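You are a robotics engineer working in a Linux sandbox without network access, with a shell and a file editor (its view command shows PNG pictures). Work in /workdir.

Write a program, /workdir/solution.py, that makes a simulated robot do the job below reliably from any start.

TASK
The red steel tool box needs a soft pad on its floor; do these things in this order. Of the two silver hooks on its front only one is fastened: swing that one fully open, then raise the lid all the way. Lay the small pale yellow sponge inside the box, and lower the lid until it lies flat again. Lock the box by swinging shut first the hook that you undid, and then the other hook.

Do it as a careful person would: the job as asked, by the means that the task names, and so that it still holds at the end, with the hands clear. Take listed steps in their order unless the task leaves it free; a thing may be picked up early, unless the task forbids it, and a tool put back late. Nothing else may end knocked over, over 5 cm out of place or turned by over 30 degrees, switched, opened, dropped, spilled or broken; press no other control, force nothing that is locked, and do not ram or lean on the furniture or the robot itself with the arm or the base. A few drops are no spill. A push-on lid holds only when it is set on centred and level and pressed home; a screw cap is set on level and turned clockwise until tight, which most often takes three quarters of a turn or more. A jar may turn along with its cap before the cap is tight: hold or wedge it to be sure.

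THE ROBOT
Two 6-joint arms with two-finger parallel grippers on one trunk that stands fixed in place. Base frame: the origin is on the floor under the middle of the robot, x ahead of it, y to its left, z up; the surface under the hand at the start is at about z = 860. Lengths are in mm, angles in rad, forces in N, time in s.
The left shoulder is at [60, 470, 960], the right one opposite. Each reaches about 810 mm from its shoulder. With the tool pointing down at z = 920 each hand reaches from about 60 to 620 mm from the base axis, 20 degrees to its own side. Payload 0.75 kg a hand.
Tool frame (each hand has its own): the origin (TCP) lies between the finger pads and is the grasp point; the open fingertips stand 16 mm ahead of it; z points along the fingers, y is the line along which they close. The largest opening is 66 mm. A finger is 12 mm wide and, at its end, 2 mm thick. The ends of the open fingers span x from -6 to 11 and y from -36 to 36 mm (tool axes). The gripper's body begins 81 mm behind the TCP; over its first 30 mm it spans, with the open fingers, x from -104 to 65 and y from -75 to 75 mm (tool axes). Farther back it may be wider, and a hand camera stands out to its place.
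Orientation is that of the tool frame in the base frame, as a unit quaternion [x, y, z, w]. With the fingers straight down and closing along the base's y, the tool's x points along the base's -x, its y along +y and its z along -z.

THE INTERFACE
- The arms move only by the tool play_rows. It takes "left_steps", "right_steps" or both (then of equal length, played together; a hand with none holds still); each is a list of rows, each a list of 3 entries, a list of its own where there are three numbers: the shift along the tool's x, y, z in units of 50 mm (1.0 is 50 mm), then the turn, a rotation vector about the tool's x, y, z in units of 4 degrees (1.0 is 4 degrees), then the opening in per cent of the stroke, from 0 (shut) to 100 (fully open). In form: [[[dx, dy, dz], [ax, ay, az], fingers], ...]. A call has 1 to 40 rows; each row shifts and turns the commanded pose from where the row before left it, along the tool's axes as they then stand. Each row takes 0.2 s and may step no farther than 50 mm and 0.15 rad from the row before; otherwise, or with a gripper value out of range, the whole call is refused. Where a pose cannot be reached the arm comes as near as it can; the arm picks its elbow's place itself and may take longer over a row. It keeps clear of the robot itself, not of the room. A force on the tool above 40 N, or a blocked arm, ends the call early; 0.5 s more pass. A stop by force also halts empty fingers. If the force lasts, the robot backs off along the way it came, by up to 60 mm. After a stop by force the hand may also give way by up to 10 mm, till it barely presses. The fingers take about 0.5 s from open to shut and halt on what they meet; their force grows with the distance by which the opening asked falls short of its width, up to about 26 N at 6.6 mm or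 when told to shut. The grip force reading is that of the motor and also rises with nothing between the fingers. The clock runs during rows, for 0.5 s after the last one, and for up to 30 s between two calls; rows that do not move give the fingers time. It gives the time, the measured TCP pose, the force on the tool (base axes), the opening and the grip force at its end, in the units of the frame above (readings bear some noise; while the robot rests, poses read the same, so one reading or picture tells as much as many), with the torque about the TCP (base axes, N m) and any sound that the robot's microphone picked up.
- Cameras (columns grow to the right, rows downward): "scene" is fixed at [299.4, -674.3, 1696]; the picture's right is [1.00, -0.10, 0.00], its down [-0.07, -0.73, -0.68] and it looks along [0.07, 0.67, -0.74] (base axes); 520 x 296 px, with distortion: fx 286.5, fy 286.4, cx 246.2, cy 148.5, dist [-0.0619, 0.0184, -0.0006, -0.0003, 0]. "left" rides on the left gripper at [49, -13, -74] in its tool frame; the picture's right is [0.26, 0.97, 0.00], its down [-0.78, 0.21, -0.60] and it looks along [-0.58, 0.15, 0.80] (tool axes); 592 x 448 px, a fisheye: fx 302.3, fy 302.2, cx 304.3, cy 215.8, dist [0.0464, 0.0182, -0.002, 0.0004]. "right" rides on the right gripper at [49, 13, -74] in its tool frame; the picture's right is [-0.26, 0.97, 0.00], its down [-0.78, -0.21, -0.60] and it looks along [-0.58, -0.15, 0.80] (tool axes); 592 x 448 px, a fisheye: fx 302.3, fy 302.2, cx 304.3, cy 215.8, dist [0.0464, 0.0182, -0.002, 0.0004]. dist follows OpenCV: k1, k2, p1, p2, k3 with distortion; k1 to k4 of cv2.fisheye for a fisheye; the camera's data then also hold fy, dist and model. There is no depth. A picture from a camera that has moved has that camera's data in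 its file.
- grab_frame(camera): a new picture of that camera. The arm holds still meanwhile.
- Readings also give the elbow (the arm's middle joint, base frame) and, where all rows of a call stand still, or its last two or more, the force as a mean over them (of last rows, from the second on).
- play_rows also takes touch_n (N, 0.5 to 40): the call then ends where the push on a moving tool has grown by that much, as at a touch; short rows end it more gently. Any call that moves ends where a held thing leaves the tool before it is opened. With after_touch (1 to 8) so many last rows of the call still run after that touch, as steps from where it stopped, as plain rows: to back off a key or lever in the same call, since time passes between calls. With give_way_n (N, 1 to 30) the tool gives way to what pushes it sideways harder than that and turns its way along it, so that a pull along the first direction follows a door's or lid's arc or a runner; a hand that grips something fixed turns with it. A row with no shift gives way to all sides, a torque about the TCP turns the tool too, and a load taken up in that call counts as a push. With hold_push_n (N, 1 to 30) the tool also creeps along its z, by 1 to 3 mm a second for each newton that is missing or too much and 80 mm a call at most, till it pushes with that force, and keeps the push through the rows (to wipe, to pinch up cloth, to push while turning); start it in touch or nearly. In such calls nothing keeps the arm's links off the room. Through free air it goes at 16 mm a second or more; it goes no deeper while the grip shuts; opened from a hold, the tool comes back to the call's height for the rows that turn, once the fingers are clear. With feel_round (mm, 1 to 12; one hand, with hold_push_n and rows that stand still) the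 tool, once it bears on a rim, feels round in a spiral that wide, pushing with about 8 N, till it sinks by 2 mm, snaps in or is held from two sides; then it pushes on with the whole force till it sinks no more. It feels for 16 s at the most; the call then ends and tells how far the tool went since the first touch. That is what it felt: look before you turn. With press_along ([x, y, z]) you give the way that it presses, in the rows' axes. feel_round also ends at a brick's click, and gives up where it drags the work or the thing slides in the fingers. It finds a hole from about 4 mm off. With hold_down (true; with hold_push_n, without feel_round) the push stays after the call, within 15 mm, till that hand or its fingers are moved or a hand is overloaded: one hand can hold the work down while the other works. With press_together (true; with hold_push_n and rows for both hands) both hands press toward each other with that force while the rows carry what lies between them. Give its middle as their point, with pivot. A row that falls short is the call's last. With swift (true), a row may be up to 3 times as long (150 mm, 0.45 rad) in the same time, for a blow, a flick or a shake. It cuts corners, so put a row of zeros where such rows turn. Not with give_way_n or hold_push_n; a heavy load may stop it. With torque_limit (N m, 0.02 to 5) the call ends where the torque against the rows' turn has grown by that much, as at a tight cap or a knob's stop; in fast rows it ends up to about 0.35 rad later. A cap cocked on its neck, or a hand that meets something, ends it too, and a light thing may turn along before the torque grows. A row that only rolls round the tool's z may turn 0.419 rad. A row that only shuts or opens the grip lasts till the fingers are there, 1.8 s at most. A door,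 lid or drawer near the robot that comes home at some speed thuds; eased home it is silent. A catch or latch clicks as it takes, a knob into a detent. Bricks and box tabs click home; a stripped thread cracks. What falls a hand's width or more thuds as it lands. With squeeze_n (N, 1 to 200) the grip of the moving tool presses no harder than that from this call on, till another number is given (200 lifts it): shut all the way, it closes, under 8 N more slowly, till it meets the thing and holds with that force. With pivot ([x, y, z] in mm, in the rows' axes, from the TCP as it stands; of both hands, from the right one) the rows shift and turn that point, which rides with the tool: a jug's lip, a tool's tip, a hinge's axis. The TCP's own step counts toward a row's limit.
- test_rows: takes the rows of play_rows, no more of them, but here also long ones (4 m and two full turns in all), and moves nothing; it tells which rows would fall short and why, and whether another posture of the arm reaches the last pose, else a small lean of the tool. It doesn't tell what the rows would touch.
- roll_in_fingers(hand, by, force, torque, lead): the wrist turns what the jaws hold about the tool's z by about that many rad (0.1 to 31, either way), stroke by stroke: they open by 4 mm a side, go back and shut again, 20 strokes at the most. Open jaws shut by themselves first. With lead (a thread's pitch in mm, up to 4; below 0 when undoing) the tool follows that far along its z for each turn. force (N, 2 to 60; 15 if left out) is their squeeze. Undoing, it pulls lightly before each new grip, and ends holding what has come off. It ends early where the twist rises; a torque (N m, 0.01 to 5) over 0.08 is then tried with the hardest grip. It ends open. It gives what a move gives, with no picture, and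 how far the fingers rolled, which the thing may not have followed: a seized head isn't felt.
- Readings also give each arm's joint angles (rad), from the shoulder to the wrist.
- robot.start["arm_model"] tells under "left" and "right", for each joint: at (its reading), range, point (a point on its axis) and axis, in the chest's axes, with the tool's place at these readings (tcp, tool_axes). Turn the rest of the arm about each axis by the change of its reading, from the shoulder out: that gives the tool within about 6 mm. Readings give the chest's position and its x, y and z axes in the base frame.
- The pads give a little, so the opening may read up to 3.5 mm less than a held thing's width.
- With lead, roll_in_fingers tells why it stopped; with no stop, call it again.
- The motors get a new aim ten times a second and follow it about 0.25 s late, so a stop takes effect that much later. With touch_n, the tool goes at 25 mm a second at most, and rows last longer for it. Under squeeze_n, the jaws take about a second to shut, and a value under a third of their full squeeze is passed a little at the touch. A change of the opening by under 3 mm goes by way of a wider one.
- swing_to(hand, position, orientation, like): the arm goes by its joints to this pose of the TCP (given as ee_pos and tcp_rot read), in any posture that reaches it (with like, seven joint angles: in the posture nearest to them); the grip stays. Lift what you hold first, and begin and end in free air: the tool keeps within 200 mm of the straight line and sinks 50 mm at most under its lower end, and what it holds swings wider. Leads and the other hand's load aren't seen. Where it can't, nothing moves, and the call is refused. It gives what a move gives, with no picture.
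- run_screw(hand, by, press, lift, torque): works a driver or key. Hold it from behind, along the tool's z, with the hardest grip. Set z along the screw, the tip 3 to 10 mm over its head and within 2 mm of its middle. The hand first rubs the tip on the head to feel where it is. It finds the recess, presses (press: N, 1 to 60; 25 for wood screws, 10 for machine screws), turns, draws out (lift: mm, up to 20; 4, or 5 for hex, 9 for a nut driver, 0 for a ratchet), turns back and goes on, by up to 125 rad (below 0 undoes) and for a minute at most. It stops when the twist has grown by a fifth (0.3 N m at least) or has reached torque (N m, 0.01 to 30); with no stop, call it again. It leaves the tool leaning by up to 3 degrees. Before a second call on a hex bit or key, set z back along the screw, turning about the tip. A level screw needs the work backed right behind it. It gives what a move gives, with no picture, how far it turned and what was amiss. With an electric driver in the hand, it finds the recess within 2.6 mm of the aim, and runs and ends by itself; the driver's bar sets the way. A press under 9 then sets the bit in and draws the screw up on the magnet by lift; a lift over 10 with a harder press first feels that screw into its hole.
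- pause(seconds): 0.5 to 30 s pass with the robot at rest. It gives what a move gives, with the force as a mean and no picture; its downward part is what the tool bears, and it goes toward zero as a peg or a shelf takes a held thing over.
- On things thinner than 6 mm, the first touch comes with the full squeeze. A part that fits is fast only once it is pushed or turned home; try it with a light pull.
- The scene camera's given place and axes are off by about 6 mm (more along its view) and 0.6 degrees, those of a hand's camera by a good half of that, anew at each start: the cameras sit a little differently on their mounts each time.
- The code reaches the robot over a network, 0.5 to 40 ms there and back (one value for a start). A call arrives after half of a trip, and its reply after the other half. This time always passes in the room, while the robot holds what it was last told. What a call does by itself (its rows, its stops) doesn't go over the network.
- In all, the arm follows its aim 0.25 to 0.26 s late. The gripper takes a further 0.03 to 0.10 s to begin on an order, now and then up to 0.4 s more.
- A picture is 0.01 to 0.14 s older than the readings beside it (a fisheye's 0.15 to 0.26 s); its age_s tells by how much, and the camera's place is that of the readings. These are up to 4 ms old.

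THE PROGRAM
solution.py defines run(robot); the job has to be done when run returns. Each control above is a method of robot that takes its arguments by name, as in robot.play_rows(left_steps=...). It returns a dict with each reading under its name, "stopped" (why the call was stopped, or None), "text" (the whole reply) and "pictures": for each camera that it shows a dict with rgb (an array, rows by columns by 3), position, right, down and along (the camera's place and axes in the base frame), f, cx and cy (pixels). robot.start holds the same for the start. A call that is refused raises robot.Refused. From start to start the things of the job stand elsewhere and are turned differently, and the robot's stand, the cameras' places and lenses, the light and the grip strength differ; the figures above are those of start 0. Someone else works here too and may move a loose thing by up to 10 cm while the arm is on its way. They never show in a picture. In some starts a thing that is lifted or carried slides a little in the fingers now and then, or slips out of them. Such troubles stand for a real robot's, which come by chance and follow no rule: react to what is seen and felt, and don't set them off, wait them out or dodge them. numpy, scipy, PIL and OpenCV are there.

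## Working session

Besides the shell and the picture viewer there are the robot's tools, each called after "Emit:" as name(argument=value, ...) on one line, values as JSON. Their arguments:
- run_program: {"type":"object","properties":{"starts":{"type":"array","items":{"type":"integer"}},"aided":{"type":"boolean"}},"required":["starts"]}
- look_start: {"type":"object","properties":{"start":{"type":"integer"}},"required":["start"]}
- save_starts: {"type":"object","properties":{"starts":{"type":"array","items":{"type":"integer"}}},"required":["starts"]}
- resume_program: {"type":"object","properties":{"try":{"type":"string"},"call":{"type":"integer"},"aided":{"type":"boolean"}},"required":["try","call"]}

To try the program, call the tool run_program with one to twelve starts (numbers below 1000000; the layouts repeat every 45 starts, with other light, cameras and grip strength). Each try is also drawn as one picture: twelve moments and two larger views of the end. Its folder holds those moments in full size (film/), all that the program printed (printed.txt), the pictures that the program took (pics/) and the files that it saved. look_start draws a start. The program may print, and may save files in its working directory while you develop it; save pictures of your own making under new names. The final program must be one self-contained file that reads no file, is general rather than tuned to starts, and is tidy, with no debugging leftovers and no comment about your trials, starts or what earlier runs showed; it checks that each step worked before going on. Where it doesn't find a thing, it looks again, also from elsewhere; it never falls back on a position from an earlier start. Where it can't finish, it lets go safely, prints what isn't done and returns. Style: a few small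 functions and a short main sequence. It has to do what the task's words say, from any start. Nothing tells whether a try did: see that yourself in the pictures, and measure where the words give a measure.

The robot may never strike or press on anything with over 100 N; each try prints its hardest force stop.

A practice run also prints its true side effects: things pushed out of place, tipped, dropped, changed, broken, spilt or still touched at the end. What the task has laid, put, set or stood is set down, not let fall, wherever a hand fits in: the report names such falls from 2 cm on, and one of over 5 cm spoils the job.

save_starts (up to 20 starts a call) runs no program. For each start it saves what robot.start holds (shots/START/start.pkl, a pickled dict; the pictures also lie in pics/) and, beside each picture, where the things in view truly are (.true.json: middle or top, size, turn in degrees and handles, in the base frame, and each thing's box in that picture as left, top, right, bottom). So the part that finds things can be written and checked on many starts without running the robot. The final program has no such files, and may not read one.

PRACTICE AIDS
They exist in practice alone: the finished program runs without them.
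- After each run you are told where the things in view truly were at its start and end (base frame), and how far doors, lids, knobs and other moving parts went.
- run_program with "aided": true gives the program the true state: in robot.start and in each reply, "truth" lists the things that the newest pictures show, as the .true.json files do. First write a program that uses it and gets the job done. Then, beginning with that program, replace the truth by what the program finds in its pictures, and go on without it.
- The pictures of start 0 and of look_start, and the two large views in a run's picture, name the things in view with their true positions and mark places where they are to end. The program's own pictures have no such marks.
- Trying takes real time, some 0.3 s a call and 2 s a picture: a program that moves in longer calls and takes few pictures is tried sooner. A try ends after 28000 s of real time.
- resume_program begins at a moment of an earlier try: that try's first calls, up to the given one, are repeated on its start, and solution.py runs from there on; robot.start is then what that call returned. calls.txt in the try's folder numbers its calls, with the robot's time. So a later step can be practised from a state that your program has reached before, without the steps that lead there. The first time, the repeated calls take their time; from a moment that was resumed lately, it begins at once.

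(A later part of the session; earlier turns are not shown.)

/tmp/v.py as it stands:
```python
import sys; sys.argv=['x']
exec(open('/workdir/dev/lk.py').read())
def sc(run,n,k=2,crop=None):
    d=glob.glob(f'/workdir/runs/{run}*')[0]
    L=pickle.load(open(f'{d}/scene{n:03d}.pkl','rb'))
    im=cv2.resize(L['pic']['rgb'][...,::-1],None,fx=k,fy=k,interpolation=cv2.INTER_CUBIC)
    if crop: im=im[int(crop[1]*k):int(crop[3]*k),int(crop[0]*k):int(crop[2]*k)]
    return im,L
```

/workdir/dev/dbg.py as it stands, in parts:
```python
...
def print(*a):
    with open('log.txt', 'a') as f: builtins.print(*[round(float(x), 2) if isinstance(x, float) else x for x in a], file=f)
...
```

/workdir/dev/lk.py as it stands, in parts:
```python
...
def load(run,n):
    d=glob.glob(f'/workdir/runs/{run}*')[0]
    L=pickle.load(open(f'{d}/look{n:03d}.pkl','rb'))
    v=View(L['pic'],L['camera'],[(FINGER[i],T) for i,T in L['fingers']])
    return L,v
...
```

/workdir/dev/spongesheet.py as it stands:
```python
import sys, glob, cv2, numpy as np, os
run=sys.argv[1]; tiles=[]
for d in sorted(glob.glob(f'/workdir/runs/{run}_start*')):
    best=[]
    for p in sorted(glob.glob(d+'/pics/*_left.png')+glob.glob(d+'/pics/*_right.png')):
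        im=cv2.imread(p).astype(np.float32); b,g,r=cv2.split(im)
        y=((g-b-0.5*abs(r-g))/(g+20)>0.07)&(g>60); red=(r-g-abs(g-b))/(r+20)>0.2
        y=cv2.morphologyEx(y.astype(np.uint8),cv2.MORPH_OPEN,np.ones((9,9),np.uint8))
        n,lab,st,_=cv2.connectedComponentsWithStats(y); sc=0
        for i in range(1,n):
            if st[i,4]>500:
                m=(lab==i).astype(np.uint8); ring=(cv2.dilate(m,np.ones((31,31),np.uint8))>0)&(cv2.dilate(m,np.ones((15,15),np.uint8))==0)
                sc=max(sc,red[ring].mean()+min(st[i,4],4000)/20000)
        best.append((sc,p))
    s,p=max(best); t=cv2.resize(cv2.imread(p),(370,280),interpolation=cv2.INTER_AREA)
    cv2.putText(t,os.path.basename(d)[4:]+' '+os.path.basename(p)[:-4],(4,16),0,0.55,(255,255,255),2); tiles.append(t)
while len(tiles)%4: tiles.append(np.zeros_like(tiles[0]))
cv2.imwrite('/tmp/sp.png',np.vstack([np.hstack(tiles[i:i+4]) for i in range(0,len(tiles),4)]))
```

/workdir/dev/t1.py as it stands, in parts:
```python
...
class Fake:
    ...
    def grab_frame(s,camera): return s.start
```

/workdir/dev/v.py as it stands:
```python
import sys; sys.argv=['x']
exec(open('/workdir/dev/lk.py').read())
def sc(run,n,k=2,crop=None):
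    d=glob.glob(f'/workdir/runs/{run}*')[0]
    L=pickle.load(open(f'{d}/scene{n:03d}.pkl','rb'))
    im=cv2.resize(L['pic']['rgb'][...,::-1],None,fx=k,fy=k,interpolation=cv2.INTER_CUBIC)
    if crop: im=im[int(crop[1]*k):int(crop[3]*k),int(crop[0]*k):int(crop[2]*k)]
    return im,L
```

View /tmp/sp.png

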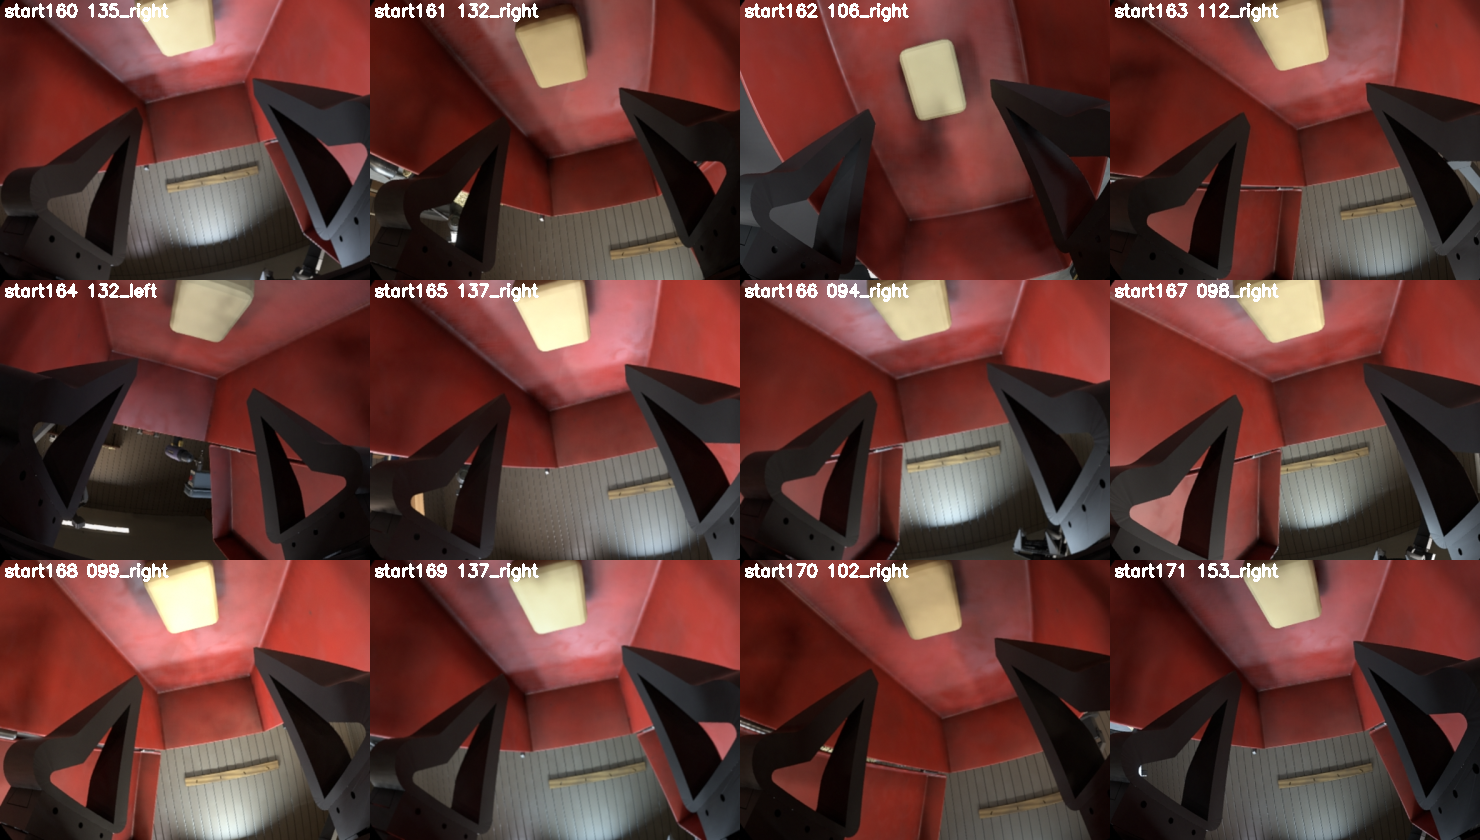

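Emit:
run_program(starts=[172,173,174,175,176,177,178,179,180,181,182,183])

```text
start 172: the program ran to its end; ended at 491 s after 172 calls; force stops 0; side effects: none; picture: runs/047_start172/film.png
truly, at the start (base frame, mm): left tool box latch middle [384.0, 250.0, 974.0], turned to 0.0 degrees (shut 0.0, open 60.0); tool box lid middle [466.0, 116.0, 1017.0], turned to -0.0 degrees (shut 0.0, open 105.0); waxing sponge middle [350.0, -170.0, 874.0]; tool box middle [468.0, 116.0, 922.0], turned -102.0 degrees; right tool box latch middle [331.0, -7.0, 955.0], turned to 60.0 degrees (shut 0.0, open 60.0); drill direction switch middle [509.0, -429.0, 1024.0], slid to 5.0 (shut -5.0, open 5.0); cordless drill middle [514.0, -429.0, 998.0], turned 82.0 degrees; drill trigger middle [517.0, -407.0, 1015.0], slid to -0.0 (shut 0.0, open 8.0); drill chuck middle [528.0, -331.0, 1058.0], turned to 0.0 degrees (shut 0.0, open 360.0); drill battery middle [514.0, -424.0, 884.0], turned 82.0 degrees; drill battery release latch middle [522.0, -368.0, 886.0], turned to -0.0 degrees (shut 0.0, open 14.0); ball-peen hammer middle [532.0, -698.0, 873.0], turned 86.0 degrees
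truly, at the end (base frame, mm): left tool box latch middle [379.0, 242.0, 974.0], turned to 0.1 degrees (shut 0.0, open 60.0); tool box lid middle [461.0, 108.0, 1017.0], turned to -0.0 degrees (shut 0.0, open 105.0); tool box middle [463.0, 107.0, 922.0], turned -101.0 degrees; right tool box latch middle [331.0, 7.0, 974.0], turned to 0.0 degrees (shut 0.0, open 60.0); drill chuck middle [528.0, -331.0, 1058.0], turned to 0.0 degrees (shut 0.0, open 360.0); drill direction switch middle [509.0, -429.0, 1024.0], slid to 5.0 (shut -5.0, open 5.0); drill trigger middle [517.0, -407.0, 1015.0], slid to -0.0 (shut 0.0, open 8.0); cordless drill middle [514.0, -429.0, 998.0], turned 82.0 degrees
truly, parts that move: left tool box latch turns from 0 (shut) to 60 (open) degrees: 0 at the start, 0 to 60 on the way, 0.1 at the end; tool box lid turns from 0 (shut) to 105 (open) degrees: -0 at the start, -0 to 105 on the way, -0 at the end; right tool box latch turns from 0 (shut) to 60 (open) degrees: 60 at the start, -0 to 60 on the way, 0 at the end; drill direction switch slides from -5 (shut) to 5 (open) mm: 5 at the start, 5 to 5 on the way, 5 at the end; drill trigger slides from 0 (shut) to 8 (open) mm: -0 at the start, -0 to -0 on the way, -0 at the end; drill chuck turns from 0 (shut) to 360 (open) degrees: 0 at the start, 0 to 0 on the way, 0 at the end; drill battery release latch turns from 0 (shut) to 14 (open) degrees: -0 at the start, -0 to -0 on the way, -0 at the end
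Done.

start 173: the program ran to its end; ended at 526 s after 189 calls; force stops 1, the hardest at 40 N; side effects: none; picture: runs/047_start173/film.png
truly, at the start (base frame, mm): left tool box latch middle [374.0, 224.0, 974.0], turned to 0.0 degrees (shut 0.0, open 60.0); tool box lid middle [480.0, 107.0, 1017.0], turned to -0.0 degrees (shut 0.0, open 105.0); waxing sponge middle [350.0, -170.0, 874.0]; tool box middle [482.0, 107.0, 922.0], turned -91.0 degrees; right tool box latch middle [370.0, -39.0, 955.0], turned to 60.0 degrees (shut 0.0, open 60.0); drill direction switch middle [509.0, -429.0, 1024.0], slid to 5.0 (shut -5.0, open 5.0); cordless drill middle [514.0, -429.0, 998.0], turned 82.0 degrees; drill trigger middle [517.0, -407.0, 1015.0], slid to -0.0 (shut 0.0, open 8.0); drill chuck middle [528.0, -331.0, 1058.0], turned to 0.0 degrees (shut 0.0, open 360.0); drill battery middle [514.0, -424.0, 884.0], turned 82.0 degrees; drill battery release latch middle [522.0, -368.0, 886.0], turned to -0.0 degrees (shut 0.0, open 14.0); ball-peen hammer middle [532.0, -698.0, 873.0], turned 86.0 degrees
truly, at the end (base frame, mm): left tool box latch middle [368.0, 214.0, 974.0], turned to 0.1 degrees (shut 0.0, open 60.0); tool box lid middle [475.0, 99.0, 1017.0], turned to -0.0 degrees (shut 0.0, open 105.0); tool box middle [478.0, 99.0, 922.0], turned -90.0 degrees; right tool box latch middle [368.0, -26.0, 974.0], turned to 0.0 degrees (shut 0.0, open 60.0); drill direction switch middle [509.0, -429.0, 1024.0], slid to 5.0 (shut -5.0, open 5.0); cordless drill middle [514.0, -429.0, 998.0], turned 82.0 degrees; drill trigger middle [517.0, -407.0, 1015.0], slid to -0.0 (shut 0.0, open 8.0)
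truly, parts that move: left tool box latch turns from 0 (shut) to 60 (open) degrees: 0 at the start, 0 to 60 on the way, 0.1 at the end; tool box lid turns from 0 (shut) to 105 (open) degrees: -0 at the start, -0 to 105 on the way, -0 at the end; right tool box latch turns from 0 (shut) to 60 (open) degrees: 60 at the start, -0 to 60 on the way, 0 at the end; drill direction switch slides from -5 (shut) to 5 (open) mm: 5 at the start, 5 to 5 on the way, 5 at the end; drill trigger slides from 0 (shut) to 8 (open) mm: -0 at the start, -0 to -0 on the way, -0 at the end; drill chuck turns from 0 (shut) to 360 (open) degrees: 0 at the start, 0 to 0 on the way, 0 at the end; drill battery release latch turns from 0 (shut) to 14 (open) degrees: -0 at the start, -0 to -0 on the way, -0 at the end
Setback, trying to lower the lid: the way was blocked
Done.

start 174: the program ran to its end; ended at 525 s after 195 calls; force stops 0; side effects: none; picture: runs/047_start174/film.png
truly, at the start (base frame, mm): left tool box latch middle [379.0, 232.0, 974.0], turned to 0.0 degrees (shut 0.0, open 60.0); tool box lid middle [486.0, 116.0, 1017.0], turned to -0.0 degrees (shut 0.0, open 105.0); waxing sponge middle [350.0, -70.0, 874.0]; tool box middle [488.0, 116.0, 922.0], turned -90.0 degrees; right tool box latch middle [377.0, -31.0, 955.0], turned to 60.0 degrees (shut 0.0, open 60.0); cordless drill middle [514.0, -329.0, 998.0], turned 82.0 degrees; drill trigger middle [517.0, -307.0, 1015.0], slid to -0.0 (shut 0.0, open 8.0); drill chuck middle [528.0, -231.0, 1058.0], turned to 0.0 degrees (shut 0.0, open 360.0); ball-peen hammer middle [532.0, -598.0, 873.0], turned 86.0 degrees; drill battery middle [514.0, -324.0, 884.0], turned 82.0 degrees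; soapstone stick middle [620.0, -540.0, 862.0], turned -75.0 degrees
truly, at the end (base frame, mm): left tool box latch middle [382.0, 236.0, 974.0], turned to 0.1 degrees (shut 0.0, open 60.0); tool box lid middle [490.0, 122.0, 1017.0], turned to -0.0 degrees (shut 0.0, open 105.0); tool box middle [492.0, 122.0, 922.0], turned -90.0 degrees; right tool box latch middle [383.0, -4.0, 974.0], turned to 0.0 degrees (shut 0.0, open 60.0)
truly, parts that move: left tool box latch turns from 0 (shut) to 60 (open) degrees: 0 at the start, 0 to 60 on the way, 0.1 at the end; tool box lid turns from 0 (shut) to 105 (open) degrees: -0 at the start, -0 to 105 on the way, -0 at the end; right tool box latch turns from 0 (shut) to 60 (open) degrees: 60 at the start, -0 to 60 on the way, 0 at the end; drill trigger slides from 0 (shut) to 8 (open) mm: -0 at the start, -0 to -0 on the way, -0 at the end; drill chuck turns from 0 (shut) to 360 (open) degrees: 0 at the start, 0 to 0 on the way, 0 at the end; drill direction switch slides from -5 (shut) to 5 (open) mm: 5 at the start, 5 to 5 on the way, 5 at the end; drill battery release latch turns from 0 (shut) to 14 (open) degrees: -0 at the start, -0 to -0 on the way, -0 at the end; drill press chuck turns from 0 (shut) to 360 (open) degrees: 0 at the start, 0 to 0 on the way, 0 at the end
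Done.

start 175: the program ran to its end; ended at 589 s after 264 calls; force stops 0; side effects: none; picture: runs/047_start175/film.png
truly, at the start (base frame, mm): left tool box latch middle [571.0, 14.0, 974.0], turned to 0.0 degrees (shut 0.0, open 60.0); tool box lid middle [462.0, 128.0, 1017.0], turned to -0.0 degrees (shut 0.0, open 105.0); waxing sponge middle [350.0, -120.0, 874.0]; tool box middle [460.0, 128.0, 922.0], turned 91.0 degrees; right tool box latch middle [568.0, 277.0, 955.0], turned to 60.0 degrees (shut 0.0, open 60.0); drill direction switch middle [509.0, -379.0, 1024.0], slid to 5.0 (shut -5.0, open 5.0); cordless drill middle [514.0, -379.0, 998.0], turned 82.0 degrees; drill trigger middle [517.0, -357.0, 1015.0], slid to -0.0 (shut 0.0, open 8.0); drill chuck middle [528.0, -281.0, 1058.0], turned to 0.0 degrees (shut 0.0, open 360.0); drill battery middle [514.0, -374.0, 884.0], turned 82.0 degrees; ball-peen hammer middle [532.0, -648.0, 873.0], turned 86.0 degrees; drill battery release latch middle [522.0, -318.0, 886.0], turned to -0.0 degrees (shut 0.0, open 14.0)
truly, at the end (base frame, mm): left tool box latch middle [568.0, 15.0, 974.0], turned to 0.1 degrees (shut 0.0, open 60.0); tool box lid middle [461.0, 130.0, 1017.0], turned to -0.0 degrees (shut 0.0, open 105.0); tool box middle [459.0, 130.0, 922.0], turned 90.0 degrees; right tool box latch middle [568.0, 255.0, 974.0], turned to 0.0 degrees (shut 0.0, open 60.0); drill direction switch middle [509.0, -379.0, 1024.0], slid to 5.0 (shut -5.0, open 5.0); drill chuck middle [528.0, -281.0, 1058.0], turned to 0.0 degrees (shut 0.0, open 360.0); cordless drill middle [514.0, -379.0, 998.0], turned 82.0 degrees; drill trigger middle [517.0, -357.0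, 1015.0], slid to -0.0 (shut 0.0, open 8.0)
truly, parts that move: left tool box latch turns from 0 (shut) to 60 (open) degrees: 0 at the start, 0 to 60 on the way, 0.1 at the end; tool box lid turns from 0 (shut) to 105 (open) degrees: -0 at the start, -0 to 105 on the way, -0 at the end; right tool box latch turns from 0 (shut) to 60 (open) degrees: 60 at the start, -0 to 60 on the way, 0 at the end; drill direction switch slides from -5 (shut) to 5 (open) mm: 5 at the start, 5 to 5 on the way, 5 at the end; drill trigger slides from 0 (shut) to 8 (open) mm: -0 at the start, -0 to -0 on the way, -0 at the end; drill chuck turns from 0 (shut) to 360 (open) degrees: 0 at the start, 0 to 0 on the way, 0 at the end; drill battery release latch turns from 0 (shut) to 14 (open) degrees: -0 at the start, -0 to -0 on the way, -0 at the end; broom head bristles turns from 0 (shut) to 28 (open) degrees: 0.1 at the start, 0.1 to 0.1 on the way, 0.1 at the end
Done.

start 176: the program ran to its end; ended at 547 s after 219 calls; force stops 0; side effects: none; picture: runs/047_start176/film.png
truly, at the start (base frame, mm): left tool box latch middle [631.0, -127.0, 974.0], turned to 0.0 degrees (shut 0.0, open 60.0); tool box lid middle [526.0, -10.0, 1017.0], turned to -0.0 degrees (shut 0.0, open 105.0); waxing sponge middle [400.0, -320.0, 874.0]; tool box middle [524.0, -10.0, 922.0], turned 89.0 degrees; right tool box latch middle [637.0, 136.0, 955.0], turned to 60.0 degrees (shut 0.0, open 60.0); drill chuck middle [578.0, -481.0, 1058.0], turned to 0.0 degrees (shut 0.0, open 360.0); drill direction switch middle [559.0, -579.0, 1024.0], slid to 5.0 (shut -5.0, open 5.0); drill trigger middle [567.0, -557.0, 1015.0], slid to -0.0 (shut 0.0, open 8.0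); cordless drill middle [564.0, -579.0, 998.0], turned 82.0 degrees; drill battery release latch middle [572.0, -518.0, 886.0], turned to -0.0 degrees (shut 0.0, open 14.0); drill battery middle [564.0, -574.0, 884.0], turned 82.0 degrees; wooden vee block middle [565.0, 380.0, 876.0], turned -86.0 degrees; steel bench block middle [580.0, 520.0, 870.0], turned -97.0 degrees
truly, at the end (base frame, mm): left tool box latch middle [623.0, -122.0, 974.0], turned to 0.1 degrees (shut 0.0, open 60.0); tool box lid middle [520.0, -3.0, 1017.0], turned to -0.0 degrees (shut 0.0, open 105.0); tool box middle [518.0, -3.0, 922.0], turned 88.0 degrees; right tool box latch middle [632.0, 118.0, 974.0], turned to 0.0 degrees (shut 0.0, open 60.0); drill chuck middle [578.0, -481.0, 1058.0], turned to 0.0 degrees (shut 0.0, open 360.0)
truly, parts that move: left tool box latch turns from 0 (shut) to 60 (open) degrees: 0 at the start, 0 to 60 on the way, 0.1 at the end; tool box lid turns from 0 (shut) to 105 (open) degrees: -0 at the start, -0 to 105 on the way, -0 at the end; right tool box latch turns from 0 (shut) to 60 (open) degrees: 60 at the start, -0 to 60 on the way, 0 at the end; drill chuck turns from 0 (shut) to 360 (open) degrees: 0 at the start, 0 to 0 on the way, 0 at the end; drill direction switch slides from -5 (shut) to 5 (open) mm: 5 at the start, 5 to 5 on the way, 5 at the end; drill trigger slides from 0 (shut) to 8 (open) mm: -0 at the start, -0 to -0 on the way, -0 at the end; drill battery release latch turns from 0 (shut) to 14 (open) degrees: -0 at the start, -0 to -0 on the way, -0 at the end; broom head bristles turns from 0 (shut) to 28 (open) degrees: 0.1 at the start, 0.1 to 0.1 on the way, 0.1 at the end
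Done.

start 177: the program ran to its end; ended at 518 s after 209 calls; force stops 0; side effects: none; picture: runs/047_start177/film.png
truly, at the start (base frame, mm): left tool box latch middle [360.0, 244.0, 974.0], turned to 0.0 degrees (shut 0.0, open 60.0); tool box lid middle [470.0, 131.0, 1017.0], turned to -0.0 degrees (shut 0.0, open 105.0); waxing sponge middle [350.0, -120.0, 874.0]; tool box middle [472.0, 131.0, 922.0], turned -89.0 degrees; right tool box latch middle [365.0, -19.0, 955.0], turned to 60.0 degrees (shut 0.0, open 60.0); drill direction switch middle [509.0, -379.0, 1024.0], slid to 5.0 (shut -5.0, open 5.0); cordless drill middle [514.0, -379.0, 998.0], turned 82.0 degrees; drill trigger middle [517.0, -357.0, 1015.0], slid to -0.0 (shut 0.0, open 8.0); drill chuck middle [528.0, -281.0, 1058.0], turned to 0.0 degrees (shut 0.0, open 360.0); drill battery middle [514.0, -374.0, 884.0], turned 82.0 degrees; ball-peen hammer middle [532.0, -648.0, 873.0], turned 86.0 degrees; drill battery release latch middle [522.0, -318.0, 886.0], turned to -0.0 degrees (shut 0.0, open 14.0)
truly, at the end (base frame, mm): left tool box latch middle [365.0, 247.0, 974.0], turned to 0.1 degrees (shut 0.0, open 60.0); tool box lid middle [475.0, 134.0, 1017.0], turned to -0.0 degrees (shut 0.0, open 105.0); tool box middle [477.0, 135.0, 922.0], turned -88.0 degrees; right tool box latch middle [371.0, 7.0, 974.0], turned to 0.0 degrees (shut 0.0, open 60.0); drill direction switch middle [509.0, -379.0, 1024.0], slid to 5.0 (shut -5.0, open 5.0); drill chuck middle [528.0, -281.0, 1058.0], turned to 0.0 degrees (shut 0.0, open 360.0); cordless drill middle [514.0, -379.0, 998.0], turned 82.0 degrees; drill trigger middle [517.0, -357.0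, 1015.0], slid to -0.0 (shut 0.0, open 8.0)
truly, parts that move: left tool box latch turns from 0 (shut) to 60 (open) degrees: 0 at the start, 0 to 60 on the way, 0.1 at the end; tool box lid turns from 0 (shut) to 105 (open) degrees: -0 at the start, -0 to 105 on the way, -0 at the end; right tool box latch turns from 0 (shut) to 60 (open) degrees: 60 at the start, -0 to 60 on the way, 0 at the end; drill direction switch slides from -5 (shut) to 5 (open) mm: 5 at the start, 5 to 5 on the way, 5 at the end; drill trigger slides from 0 (shut) to 8 (open) mm: -0 at the start, -0 to -0 on the way, -0 at the end; drill chuck turns from 0 (shut) to 360 (open) degrees: 0 at the start, 0 to 0 on the way, 0 at the end; drill battery release latch turns from 0 (shut) to 14 (open) degrees: -0 at the start, -0 to -0 on the way, -0 at the end
Done.

start 178: the program ran to its end; ended at 527 s after 208 calls; force stops 0; side effects: none; picture: runs/047_start178/film.png
truly, at the start (base frame, mm): left tool box latch middle [588.0, -130.0, 974.0], turned to 0.0 degrees (shut 0.0, open 60.0); tool box lid middle [448.0, -58.0, 1017.0], turned to -0.0 degrees (shut 0.0, open 105.0); waxing sponge middle [350.0, -370.0, 874.0]; tool box middle [446.0, -59.0, 922.0], turned 110.0 degrees; right tool box latch middle [500.0, 117.0, 955.0], turned to 60.0 degrees (shut 0.0, open 60.0); drill chuck middle [528.0, -531.0, 1058.0], turned to 0.0 degrees (shut 0.0, open 360.0); drill trigger middle [517.0, -607.0, 1015.0], slid to -0.0 (shut 0.0, open 8.0); drill direction switch middle [509.0, -629.0, 1024.0], slid to 5.0 (shut -5.0, open 5.0); cordless drill middle [514.0, -629.0, 998.0], turned 82.0 degrees; drill battery release latch middle [522.0, -568.0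, 886.0], turned to -0.0 degrees (shut 0.0, open 14.0); steel bench block middle [530.0, 470.0, 870.0], turned -97.0 degrees; drill battery middle [514.0, -624.0, 884.0], turned 82.0 degrees; wooden vee block middle [515.0, 330.0, 876.0], turned -86.0 degrees; centre punch middle [595.0, -485.0, 865.0], turned -102.0 degrees
truly, at the end (base frame, mm): left tool box latch middle [583.0, -125.0, 974.0], turned to 0.1 degrees (shut 0.0, open 60.0); tool box lid middle [444.0, -51.0, 1017.0], turned to -0.0 degrees (shut 0.0, open 105.0); tool box middle [442.0, -52.0, 922.0], turned 109.0 degrees; right tool box latch middle [505.0, 102.0, 974.0], turned to 0.0 degrees (shut 0.0, open 60.0); drill chuck middle [528.0, -531.0, 1058.0], turned to 0.0 degrees (shut 0.0, open 360.0)
truly, parts that move: left tool box latch turns from 0 (shut) to 60 (open) degrees: 0 at the start, 0 to 60 on the way, 0.1 at the end; tool box lid turns from 0 (shut) to 105 (open) degrees: -0 at the start, -0 to 105 on the way, -0 at the end; right tool box latch turns from 0 (shut) to 60 (open) degrees: 60 at the start, -0 to 60 on the way, 0 at the end; drill chuck turns from 0 (shut) to 360 (open) degrees: 0 at the start, 0 to 0 on the way, 0 at the end; drill trigger slides from 0 (shut) to 8 (open) mm: -0 at the start, -0 to -0 on the way, -0 at the end; drill direction switch slides from -5 (shut) to 5 (open) mm: 5 at the start, 5 to 5 on the way, 5 at the end; drill battery release latch turns from 0 (shut) to 14 (open) degrees: -0 at the start, -0 to -0 on the way, -0 at the end; broom head bristles turns from 0 (shut) to 28 (open) degrees: 0.1 at the start, 0.1 to 0.1 on the way, 0.1 at the end
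Done.

start 179: the program ran to its end; ended at 425 s after 158 calls; force stops 0; side effects: none; picture: runs/047_start179/film.png
truly, at the start (base frame, mm): left tool box latch middle [383.0, 215.0, 974.0], turned to 0.0 degrees (shut 0.0, open 60.0); tool box lid middle [491.0, 100.0, 1017.0], turned to -0.0 degrees (shut 0.0, open 105.0); waxing sponge middle [350.0, -170.0, 874.0]; tool box middle [493.0, 100.0, 922.0], turned -90.0 degrees; right tool box latch middle [384.0, -48.0, 955.0], turned to 60.0 degrees (shut 0.0, open 60.0); drill direction switch middle [509.0, -429.0, 1024.0], slid to 5.0 (shut -5.0, open 5.0); cordless drill middle [514.0, -429.0, 998.0], turned 82.0 degrees; drill trigger middle [517.0, -407.0, 1015.0], slid to -0.0 (shut 0.0, open 8.0); drill chuck middle [528.0, -331.0, 1058.0], turned to 0.0 degrees (shut 0.0, open 360.0); drill battery middle [514.0, -424.0, 884.0], turned 82.0 degrees; wooden vee block middle [515.0, 530.0, 876.0], turned -86.0 degrees; drill battery release latch middle [522.0, -368.0, 886.0], turned to -0.0 degrees (shut 0.0, open 14.0); ball-peen hammer middle [532.0, -698.0, 873.0], turned 86.0 degrees; steel bench block middle [530.0, 670.0, 870.0], turned -97.0 degrees
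truly, at the end (base frame, mm): left tool box latch middle [378.0, 205.0, 974.0], turned to 0.1 degrees (shut 0.0, open 60.0); tool box lid middle [488.0, 92.0, 1017.0], turned to -0.0 degrees (shut 0.0, open 105.0); tool box middle [490.0, 92.0, 922.0], turned -89.0 degrees; right tool box latch middle [383.0, -35.0, 974.0], turned to 0.0 degrees (shut 0.0, open 60.0); drill chuck middle [528.0, -331.0, 1058.0], turned to 0.0 degrees (shut 0.0, open 360.0); drill direction switch middle [509.0, -429.0, 1024.0], slid to 5.0 (shut -5.0, open 5.0); drill trigger middle [517.0, -407.0, 1015.0], slid to -0.0 (shut 0.0, open 8.0); cordless drill middle [514.0, -429.0, 998.0], turned 82.0 degrees
truly, parts that move: left tool box latch turns from 0 (shut) to 60 (open) degrees: 0 at the start, 0 to 60 on the way, 0.1 at the end; tool box lid turns from 0 (shut) to 105 (open) degrees: -0 at the start, -0 to 105 on the way, -0 at the end; right tool box latch turns from 0 (shut) to 60 (open) degrees: 60 at the start, -0 to 60 on the way, 0 at the end; drill direction switch slides from -5 (shut) to 5 (open) mm: 5 at the start, 5 to 5 on the way, 5 at the end; drill trigger slides from 0 (shut) to 8 (open) mm: -0 at the start, -0 to -0 on the way, -0 at the end; drill chuck turns from 0 (shut) to 360 (open) degrees: 0 at the start, 0 to 0 on the way, 0 at the end; drill battery release latch turns from 0 (shut) to 14 (open) degrees: -0 at the start, -0 to -0 on the way, -0 at the end
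Done.

start 180: the program ran to its end; ended at 505 s after 193 calls; force stops 0; side effects: none; picture: runs/047_start180/film.png
truly, at the start (base frame, mm): left tool box latch middle [383.0, 28.0, 974.0], turned to 0.0 degrees (shut 0.0, open 60.0); tool box lid middle [470.0, -103.0, 1017.0], turned to -0.0 degrees (shut 0.0, open 105.0); waxing sponge middle [350.0, -370.0, 874.0]; tool box middle [472.0, -103.0, 922.0], turned -100.0 degrees; right tool box latch middle [339.0, -231.0, 955.0], turned to 60.0 degrees (shut 0.0, open 60.0); steel bench block middle [530.0, 470.0, 870.0], turned -97.0 degrees; wooden vee block middle [515.0, 330.0, 876.0], turned -86.0 degrees; drill chuck middle [527.0, -531.0, 1058.0], turned to 0.0 degrees (shut 0.0, open 360.0)
truly, at the end (base frame, mm): left tool box latch middle [380.0, 34.0, 974.0], turned to 0.1 degrees (shut 0.0, open 60.0); tool box lid middle [465.0, -98.0, 1017.0], turned to -0.0 degrees (shut 0.0, open 105.0); tool box middle [467.0, -99.0, 922.0], turned -100.0 degrees; right tool box latch middle [337.0, -202.0, 974.0], turned to 0.0 degrees (shut 0.0, open 60.0); drill chuck middle [527.0, -531.0, 1058.0], turned to 0.0 degrees (shut 0.0, open 360.0)
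truly, parts that move: left tool box latch turns from 0 (shut) to 60 (open) degrees: 0 at the start, 0 to 60 on the way, 0.1 at the end; tool box lid turns from 0 (shut) to 105 (open) degrees: -0 at the start, -0 to 105 on the way, -0 at the end; right tool box latch turns from 0 (shut) to 60 (open) degrees: 60 at the start, -0 to 60 on the way, 0 at the end; drill chuck turns from 0 (shut) to 360 (open) degrees: 0 at the start, 0 to 0 on the way, 0 at the end; drill trigger slides from 0 (shut) to 8 (open) mm: -0 at the start, -0 to -0 on the way, -0 at the end; drill direction switch slides from -5 (shut) to 5 (open) mm: 5 at the start, 5 to 5 on the way, 5 at the end
Done.

start 181: the program ran to its end; ended at 549 s after 223 calls; force stops 0; side effects: none; picture: runs/047_start181/film.png
truly, at the start (base frame, mm): left tool box latch middle [579.0, -197.0, 974.0], turned to 0.0 degrees (shut 0.0, open 60.0); tool box lid middle [458.0, -96.0, 1017.0], turned to -0.0 degrees (shut 0.0, open 105.0); waxing sponge middle [350.0, -370.0, 874.0]; tool box middle [456.0, -96.0, 922.0], turned 97.0 degrees; right tool box latch middle [546.0, 64.0, 955.0], turned to 60.0 degrees (shut 0.0, open 60.0); steel bench block middle [530.0, 470.0, 870.0], turned -97.0 degrees; wooden vee block middle [515.0, 330.0, 876.0], turned -86.0 degrees
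truly, at the end (base frame, mm): left tool box latch middle [574.0, -194.0, 974.0], turned to 0.1 degrees (shut 0.0, open 60.0); tool box lid middle [455.0, -92.0, 1017.0], turned to -0.0 degrees (shut 0.0, open 105.0); tool box middle [453.0, -92.0, 922.0], turned 96.0 degrees; right tool box latch middle [548.0, 44.0, 974.0], turned to 0.0 degrees (shut 0.0, open 60.0); drill chuck middle [527.0, -531.0, 1058.0], turned to 0.0 degrees (shut 0.0, open 360.0)
truly, parts that move: left tool box latch turns from 0 (shut) to 60 (open) degrees: 0 at the start, 0 to 60 on the way, 0.1 at the end; tool box lid turns from 0 (shut) to 105 (open) degrees: -0 at the start, -0 to 105 on the way, -0 at the end; right tool box latch turns from 0 (shut) to 60 (open) degrees: 60 at the start, -0 to 60 on the way, 0 at the end; drill chuck turns from 0 (shut) to 360 (open) degrees: 0 at the start, 0 to 0 on the way, 0 at the end; broom head bristles turns from 0 (shut) to 28 (open) degrees: 0.1 at the start, 0.1 to 0.1 on the way, 0.1 at the end; drill battery release latch turns from 0 (shut) to 14 (open) degrees: -0 at the start, -0 to -0 on the way, -0 at the end
Done.

start 182: the program ran to its end; ended at 439 s after 164 calls; force stops 0; side effects: none; picture: runs/047_start182/film.png
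truly, at the start (base frame, mm): left tool box latch middle [352.0, 220.0, 974.0], turned to 0.0 degrees (shut 0.0, open 60.0); tool box lid middle [466.0, 111.0, 1017.0], turned to -0.0 degrees (shut 0.0, open 105.0); waxing sponge middle [350.0, -170.0, 874.0]; tool box middle [468.0, 111.0, 922.0], turned -87.0 degrees; right tool box latch middle [367.0, -42.0, 955.0], turned to 60.0 degrees (shut 0.0, open 60.0); drill direction switch middle [509.0, -429.0, 1024.0], slid to 5.0 (shut -5.0, open 5.0); cordless drill middle [514.0, -429.0, 998.0], turned 82.0 degrees; drill trigger middle [517.0, -407.0, 1015.0], slid to -0.0 (shut 0.0, open 8.0); drill chuck middle [528.0, -331.0, 1058.0], turned to 0.0 degrees (shut 0.0, open 360.0); drill battery middle [514.0, -424.0, 884.0], turned 82.0 degrees; wooden vee block middle [515.0, 530.0, 876.0], turned -86.0 degrees; drill battery release latch middle [522.0, -368.0, 886.0], turned to -0.0 degrees (shut 0.0, open 14.0); ball-peen hammer middle [532.0, -698.0, 873.0], turned 86.0 degrees; steel bench block middle [530.0, 670.0, 870.0], turned -97.0 degrees
truly, at the end (base frame, mm): left tool box latch middle [354.0, 213.0, 974.0], turned to 0.1 degrees (shut 0.0, open 60.0); tool box lid middle [466.0, 103.0, 1017.0], turned to -0.0 degrees (shut 0.0, open 105.0); tool box middle [468.0, 103.0, 922.0], turned -87.0 degrees; right tool box latch middle [364.0, -27.0, 974.0], turned to 0.0 degrees (shut 0.0, open 60.0); drill chuck middle [528.0, -331.0, 1058.0], turned to 0.0 degrees (shut 0.0, open 360.0); drill direction switch middle [509.0, -429.0, 1024.0], slid to 5.0 (shut -5.0, open 5.0); drill trigger middle [517.0, -407.0, 1015.0], slid to -0.0 (shut 0.0, open 8.0); cordless drill middle [514.0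, -429.0, 998.0], turned 82.0 degrees
truly, parts that move: left tool box latch turns from 0 (shut) to 60 (open) degrees: 0 at the start, 0 to 60 on the way, 0.1 at the end; tool box lid turns from 0 (shut) to 105 (open) degrees: -0 at the start, -0 to 105 on the way, -0 at the end; right tool box latch turns from 0 (shut) to 60 (open) degrees: 60 at the start, -0 to 60 on the way, 0 at the end; drill direction switch slides from -5 (shut) to 5 (open) mm: 5 at the start, 5 to 5 on the way, 5 at the end; drill trigger slides from 0 (shut) to 8 (open) mm: -0 at the start, -0 to -0 on the way, -0 at the end; drill chuck turns from 0 (shut) to 360 (open) degrees: 0 at the start, 0 to 0 on the way, 0 at the end; drill battery release latch turns from 0 (shut) to 14 (open) degrees: -0 at the start, -0 to -0 on the way, -0 at the end
Done.

start 183: the program ran to its end; ended at 504 s after 174 calls; force stops 0; side effects: none; picture: runs/047_start183/film.png
truly, at the start (base frame, mm): left tool box latch middle [366.0, 172.0, 974.0], turned to 0.0 degrees (shut 0.0, open 60.0); tool box lid middle [502.0, 93.0, 1017.0], turned to -0.0 degrees (shut 0.0, open 105.0); waxing sponge middle [400.0, -220.0, 874.0]; tool box middle [504.0, 94.0, 922.0], turned -73.0 degrees; right tool box latch middle [441.0, -80.0, 955.0], turned to 60.0 degrees (shut 0.0, open 60.0); drill direction switch middle [559.0, -479.0, 1024.0], slid to 5.0 (shut -5.0, open 5.0); cordless drill middle [564.0, -479.0, 998.0], turned 82.0 degrees; drill trigger middle [567.0, -457.0, 1015.0], slid to -0.0 (shut 0.0, open 8.0); drill chuck middle [578.0, -381.0, 1058.0], turned to 0.0 degrees (shut 0.0, open 360.0); drill battery middle [564.0, -474.0, 884.0], turned 82.0 degrees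; drill battery release latch middle [572.0, -418.0, 886.0], turned to -0.0 degrees (shut 0.0, open 14.0); ball-peen hammer middle [582.0, -748.0, 873.0], turned 86.0 degrees
truly, at the end (base frame, mm): left tool box latch middle [362.0, 162.0, 974.0], turned to 0.1 degrees (shut 0.0, open 60.0); tool box lid middle [499.0, 84.0, 1017.0], turned to -0.0 degrees (shut 0.0, open 105.0); tool box middle [501.0, 85.0, 922.0], turned -73.0 degrees; right tool box latch middle [433.0, -67.0, 974.0], turned to 0.0 degrees (shut 0.0, open 60.0)
truly, parts that move: left tool box latch turns from 0 (shut) to 60 (open) degrees: 0 at the start, 0 to 60 on the way, 0.1 at the end; tool box lid turns from 0 (shut) to 105 (open) degrees: -0 at the start, -0 to 105 on the way, -0 at the end; right tool box latch turns from 0 (shut) to 60 (open) degrees: 60 at the start, -0 to 60 on the way, 0 at the end; drill direction switch slides from -5 (shut) to 5 (open) mm: 5 at the start, 5 to 5 on the way, 5 at the end; drill trigger slides from 0 (shut) to 8 (open) mm: -0 at the start, -0 to -0 on the way, -0 at the end; drill chuck turns from 0 (shut) to 360 (open) degrees: 0 at the start, 0 to 0 on the way, 0 at the end; drill battery release latch turns from 0 (shut) to 14 (open) degrees: -0 at the start, -0 to -0 on the way, -0 at the end
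Done.
```

```bash
cd /workdir && cmp solution.py bak/final_045.py && python3 dev/spongesheet.py 047; python3 -c "
import cv2; im=cv2.imread('/tmp/sp.png'); cv2.imwrite('/tmp/sp.png',cv2.resize(im,None,fx=.7,fy=.7,interpolation=cv2.INTER_AREA))"; grep -n -i -B9 -A12 "stop" runs/047_start173/calls.txt | cut -c1-170 | head -60
```

```text
(no output)
```

View /tmp/sp.png

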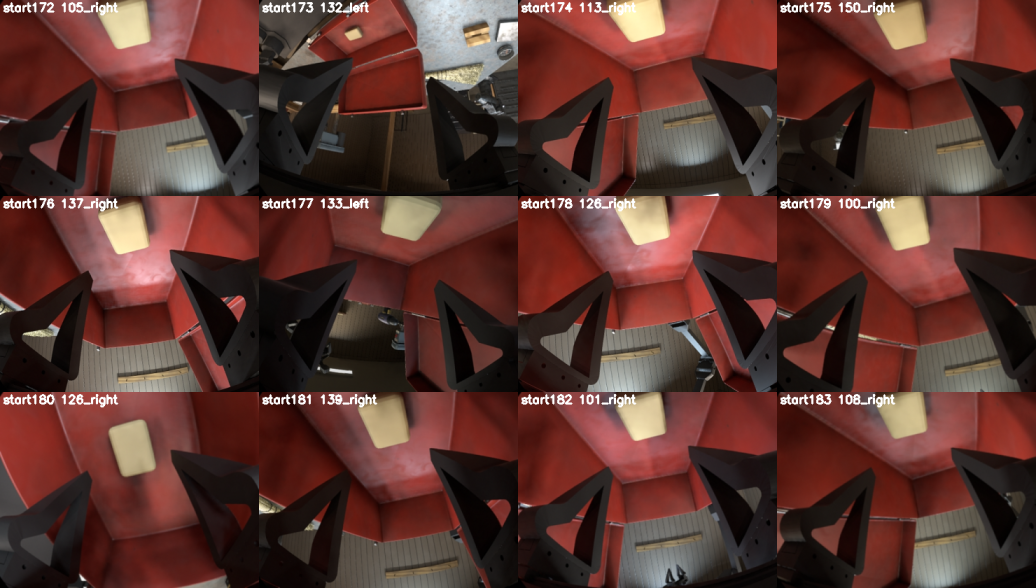

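```bash
cd /workdir && sed -n '108,150p' runs/047_start173/calls.txt | cut -c1-110; ls runs/047_start173/pics/*.png | xargs -n1 basename | awk -F_ '$1>104 && $1<156' | tr '\n' ' '; cat dev/probe.py | head -40
```

```text
108 313.6 s play_rows
109 313.6 s grab_frame
110 321.3 s play_rows
111 327.4 s play_rows
112 327.4 s grab_frame
113 327.6 s grab_frame
114 329.4 s play_rows
115 331.9 s play_rows
116 331.9 s grab_frame
117 334.9 s play_rows
118 336.2 s play_rows
119 344.7 s play_rows
120 353.2 s play_rows
121 361.1 s play_rows
122 363.3 s play_rows
123 366.2 s play_rows
124 368.3 s play_rows
125 368.3 s grab_frame
126 368.4 s grab_frame
127 375.2 s play_rows
128 375.2 s grab_frame
129 375.3 s grab_frame
130 377.1 s play_rows
131 380.8 s play_rows
132 380.8 s grab_frame
133 383.1 s play_rows
134 385.2 s play_rows
135 387.5 s play_rows
136 389.8 s play_rows
137 392.3 s play_rows
138 394.6 s play_rows
139 396.9 s play_rows
140 399.3 s play_rows
141 401.6 s play_rows
142 403.7 s play_rows
143 407.6 s play_rows
144 410.1 s play_rows
145 410.1 s grab_frame
146 410.2 s grab_frame
147 419.4 s play_rows
148 420.6 s play_rows
149 429.1 s play_rows
150 435.0 s play_rows
109_scene.png 110_left.png 113_left.png 115_left.png 117_left.png 131_scene.png 132_left.png 134_right.png 138_scene.png 139_left.png 142_left.png 153_scene.png 154_left.png def run(robot):
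    for c in ("left", "right", "scene"):
        r = robot.grab_frame(camera=c)
    print([(t["name"], t["centre"]) for t in r.get("truth", []) if "tool box" in t["name"] or "sponge" in t["name"]])
    r = robot.pause(seconds=0.5)
    print({k: r[k] for k in r if k.startswith("right")})
```

```bash
cd /workdir && sed -n '88,110p' runs/047_start173/calls.txt | tr '\n' ';'; echo; python3 - <<'E'
import json,glob,os
for n in ('109_scene','110_left','113_left','115_left','117_left','131_scene','132_left'):
    j=json.load(open(f'/workdir/runs/047_start173/pics/{n}.json')); print(n,{k:v for k,v in j.items() if k in('clock','time','age_s','position')})
E
ls runs/047_start173/film | tr '\n' ' '; cat dev/pinend.py | head -30
```

```text
88 258.6 s play_rows;89 261.1 s play_rows;90 261.1 s grab_frame;91 263.2 s play_rows;92 263.2 s grab_frame;93 265.2 s play_rows;94 265.2 s grab_frame;95 268.2 s play_rows;96 269.5 s play_rows;97 278.0 s play_rows;98 281.9 s play_rows;99 282.7 s swing_to;100 291.2 s play_rows;101 294.3 s play_rows;102 296.5 s play_rows;103 299.2 s play_rows;104 300.5 s play_rows;105 306.6 s play_rows;106 306.6 s grab_frame;107 306.8 s grab_frame;108 313.6 s play_rows;109 313.6 s grab_frame;110 321.3 s play_rows;
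109_scene {'position': [10.1, -596.9, 1682.4], 'age_s': 0.034}
110_left {'position': [357.3, 218.5, 1232.7], 'age_s': 0.217}
113_left {'position': [376.4, 217.4, 1215.8], 'age_s': 0.206}
115_left {'position': [377.3, 218.3, 1215.3], 'age_s': 0.203}
117_left {'position': [376.3, 217.2, 1215.1], 'age_s': 0.213}
131_scene {'position': [10.1, -596.9, 1682.4], 'age_s': 0.028}
132_left {'position': [120.9, 423.2, 1312.1], 'age_s': 0.188}
00_0s.png 01_21s.png 02_74s.png 03_89s.png 04_122s.png 05_144s.png 06_215s.png 07_278s.png 08_363s.png 09_410s.png 10_495s.png 11_526s.png import sys; A=list(sys.argv)
exec(open('/workdir/dev/v.py').read())
import re
for d in sorted(sum([glob.glob(f'/workdir/runs/{r}_*') for r in A[1:]],[])):
    log=open(d+'/log.txt').read()
    if not re.search('pinch 1[12]',log) or '025_start29' in d: continue
    F=pickle.load(open(d+'/follows.pkl','rb')); Ls=[pickle.load(open(f,'rb')) for f in sorted(glob.glob(d+'/look*.pkl'))]
    def at(L):
        side=1 if L['name']=='left' else -1
        return min((i for i,f in enumerate(F) if f['side']==side),key=lambda i:norm((shift(F[i]['errors'][6:])@links(side,F[i]['got']+F[i]['errors'][:6])[2]-L['pose'])[:3,3]))
    out=[]
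    for a,b in zip(Ls,Ls[1:]):
        if a['lid']==b['lid'] or a['name']!=b['name']: continue
        i=at(b); j=at(a); side=F[i]['side']; FK=lambda k: links(side,F[k]['got']+F[i]['errors'][:6])[2]
        x=120*np.sign((inv(b['seen'])@b['pose'])[0,3]); pin=lambda L:apply(L['seen']@lid_frame(L['lid']),[(x,PIN_Y,PIN_Z)])
        s=apply(inv(a['pose']@inv(FK(j))@FK(j+1)),pin(a))[0]; e=apply(inv(b['pose']@inv(FK(i))@FK(i-1)),pin(b))[0]
        if norm(e)<30: out.append(('up ' if b['lid'] else 'down ')+f"{s[0]:5.1f}{s[2]:5.1f} >{e[0]:5.1f}{e[2]:5.1f}")
    sys.stdout.write(f"{d[14:]:13s} s{side:2d} "+' | '.join(out)+'\n')
```

```bash
cd /workdir && cat > solution.py <<'E'
def run(robot):
    s = robot.start
    print({k: s[k] for k in s if k in ("stopped", "left_gripper_width", "left_ft_force", "left_finger_force", "left_ee_pos")})
    for c in ("left", "scene"):
        r = robot.grab_frame(camera=c)
    print([(t["name"], t.get("now")) for t in r.get("truth", []) if "lid" in t["name"]])
E
```

```text
(no output)
```

Emit:
resume_program(try="047_start173", call=98, aided=true)

```text
start 173: the program ran to its end; ended at 282 s after 2 calls; force stops 1, the hardest at 40 N; side effects: toolbox was pushed out of place; toolbox lid is still touched; picture: runs/048_start173/film.png
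truly, at the start (base frame, mm): left tool box latch middle [374.0, 224.0, 974.0], turned to 0.0 degrees (shut 0.0, open 60.0); tool box lid middle [480.0, 107.0, 1017.0], turned to -0.0 degrees (shut 0.0, open 105.0); waxing sponge middle [350.0, -170.0, 874.0]; tool box middle [482.0, 107.0, 922.0], turned -91.0 degrees; right tool box latch middle [370.0, -39.0, 955.0], turned to 60.0 degrees (shut 0.0, open 60.0); drill direction switch middle [509.0, -429.0, 1024.0], slid to 5.0 (shut -5.0, open 5.0); cordless drill middle [514.0, -429.0, 998.0], turned 82.0 degrees; drill trigger middle [517.0, -407.0, 1015.0], slid to -0.0 (shut 0.0, open 8.0); drill chuck middle [528.0, -331.0, 1058.0], turned to 0.0 degrees (shut 0.0, open 360.0); drill battery middle [514.0, -424.0, 884.0], turned 82.0 degrees; drill battery release latch middle [522.0, -368.0, 886.0], turned to -0.0 degrees (shut 0.0, open 14.0); ball-peen hammer middle [532.0, -698.0, 873.0], turned 86.0 degrees
truly, at the end (base frame, mm): left tool box latch middle [202.0, 205.0, 955.0], turned to 60.0 degrees (shut 0.0, open 60.0); tool box lid middle [328.0, 111.0, 1052.0], turned to 21.4 degrees (shut 0.0, open 105.0); waxing sponge middle [308.0, 62.0, 878.0]; tool box middle [309.0, 111.0, 922.0], turned -91.0 degrees; right tool box latch middle [198.0, -35.0, 955.0], turned to 60.0 degrees (shut 0.0, open 60.0); drill direction switch middle [509.0, -429.0, 1024.0], slid to 5.0 (shut -5.0, open 5.0); cordless drill middle [514.0, -429.0, 998.0], turned 82.0 degrees; drill trigger middle [517.0, -407.0, 1015.0], slid to -0.0 (shut 0.0, open 8.0)
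truly, parts that move: left tool box latch turns from 0 (shut) to 60 (open) degrees: 0 at the start, 0 to 60 on the way, 60 at the end; tool box lid turns from 0 (shut) to 105 (open) degrees: -0 at the start, -0 to 105 on the way, 21.4 at the end; right tool box latch turns from 0 (shut) to 60 (open) degrees: 60 at the start, 60 to 60 on the way, 60 at the end; drill direction switch slides from -5 (shut) to 5 (open) mm: 5 at the start, 5 to 5 on the way, 5 at the end; drill trigger slides from 0 (shut) to 8 (open) mm: -0 at the start, -0 to -0 on the way, -0 at the end; drill chuck turns from 0 (shut) to 360 (open) degrees: 0 at the start, 0 to 0 on the way, 0 at the end; drill battery release latch turns from 0 (shut) to 14 (open) degrees: -0 at the start, -0 to -0 on the way, -0 at the end
{'stopped': 'stopped in row 18 (left hand): the force on the tool passed its limit at 40 N (the readings are from after the stop); the commanded pose is now the measured one', 'left_ee_pos': [223.8, 239.2, 1083.9], 'left_ft_force': [-2.3, 2.0, -2.5], 'left_gripper_width': 9.9, 'left_finger_force': 28.0}
[('tool box lid', 21.4)]
```

```bash
cd /workdir && cp bak/final_045.py solution.py && cmp solution.py bak/final_045.py && ls runs | tail -1 && ls runs/048*/pics/*.png | tail -4
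```

```text
048_start173
runs/048_start173/pics/127_left.png
runs/048_start173/pics/128_scene.png
```

```bash
cd /workdir && python3 - <<'E'
import cv2,numpy as np,glob
a=cv2.imread('runs/047_start173/pics/117_left.png'); b=cv2.imread('runs/048_start173/pics/127_left.png')
t=[cv2.resize(np.clip(i[130:330,170:450]*1.4,0,255).astype(np.uint8),None,fx=2,fy=2,interpolation=cv2.INTER_CUBIC) for i in (a,b)]
cv2.imwrite('/tmp/a.png',np.hstack(t))
E
```

```text
(no output)
```

View /tmp/a.png

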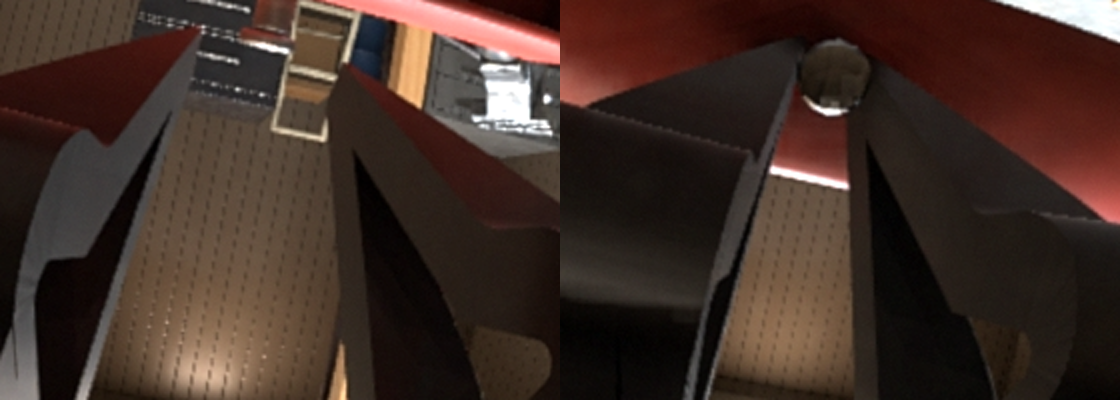

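```bash
cd /workdir && cmp solution.py bak/final_045.py
```

```text
(no output)
```

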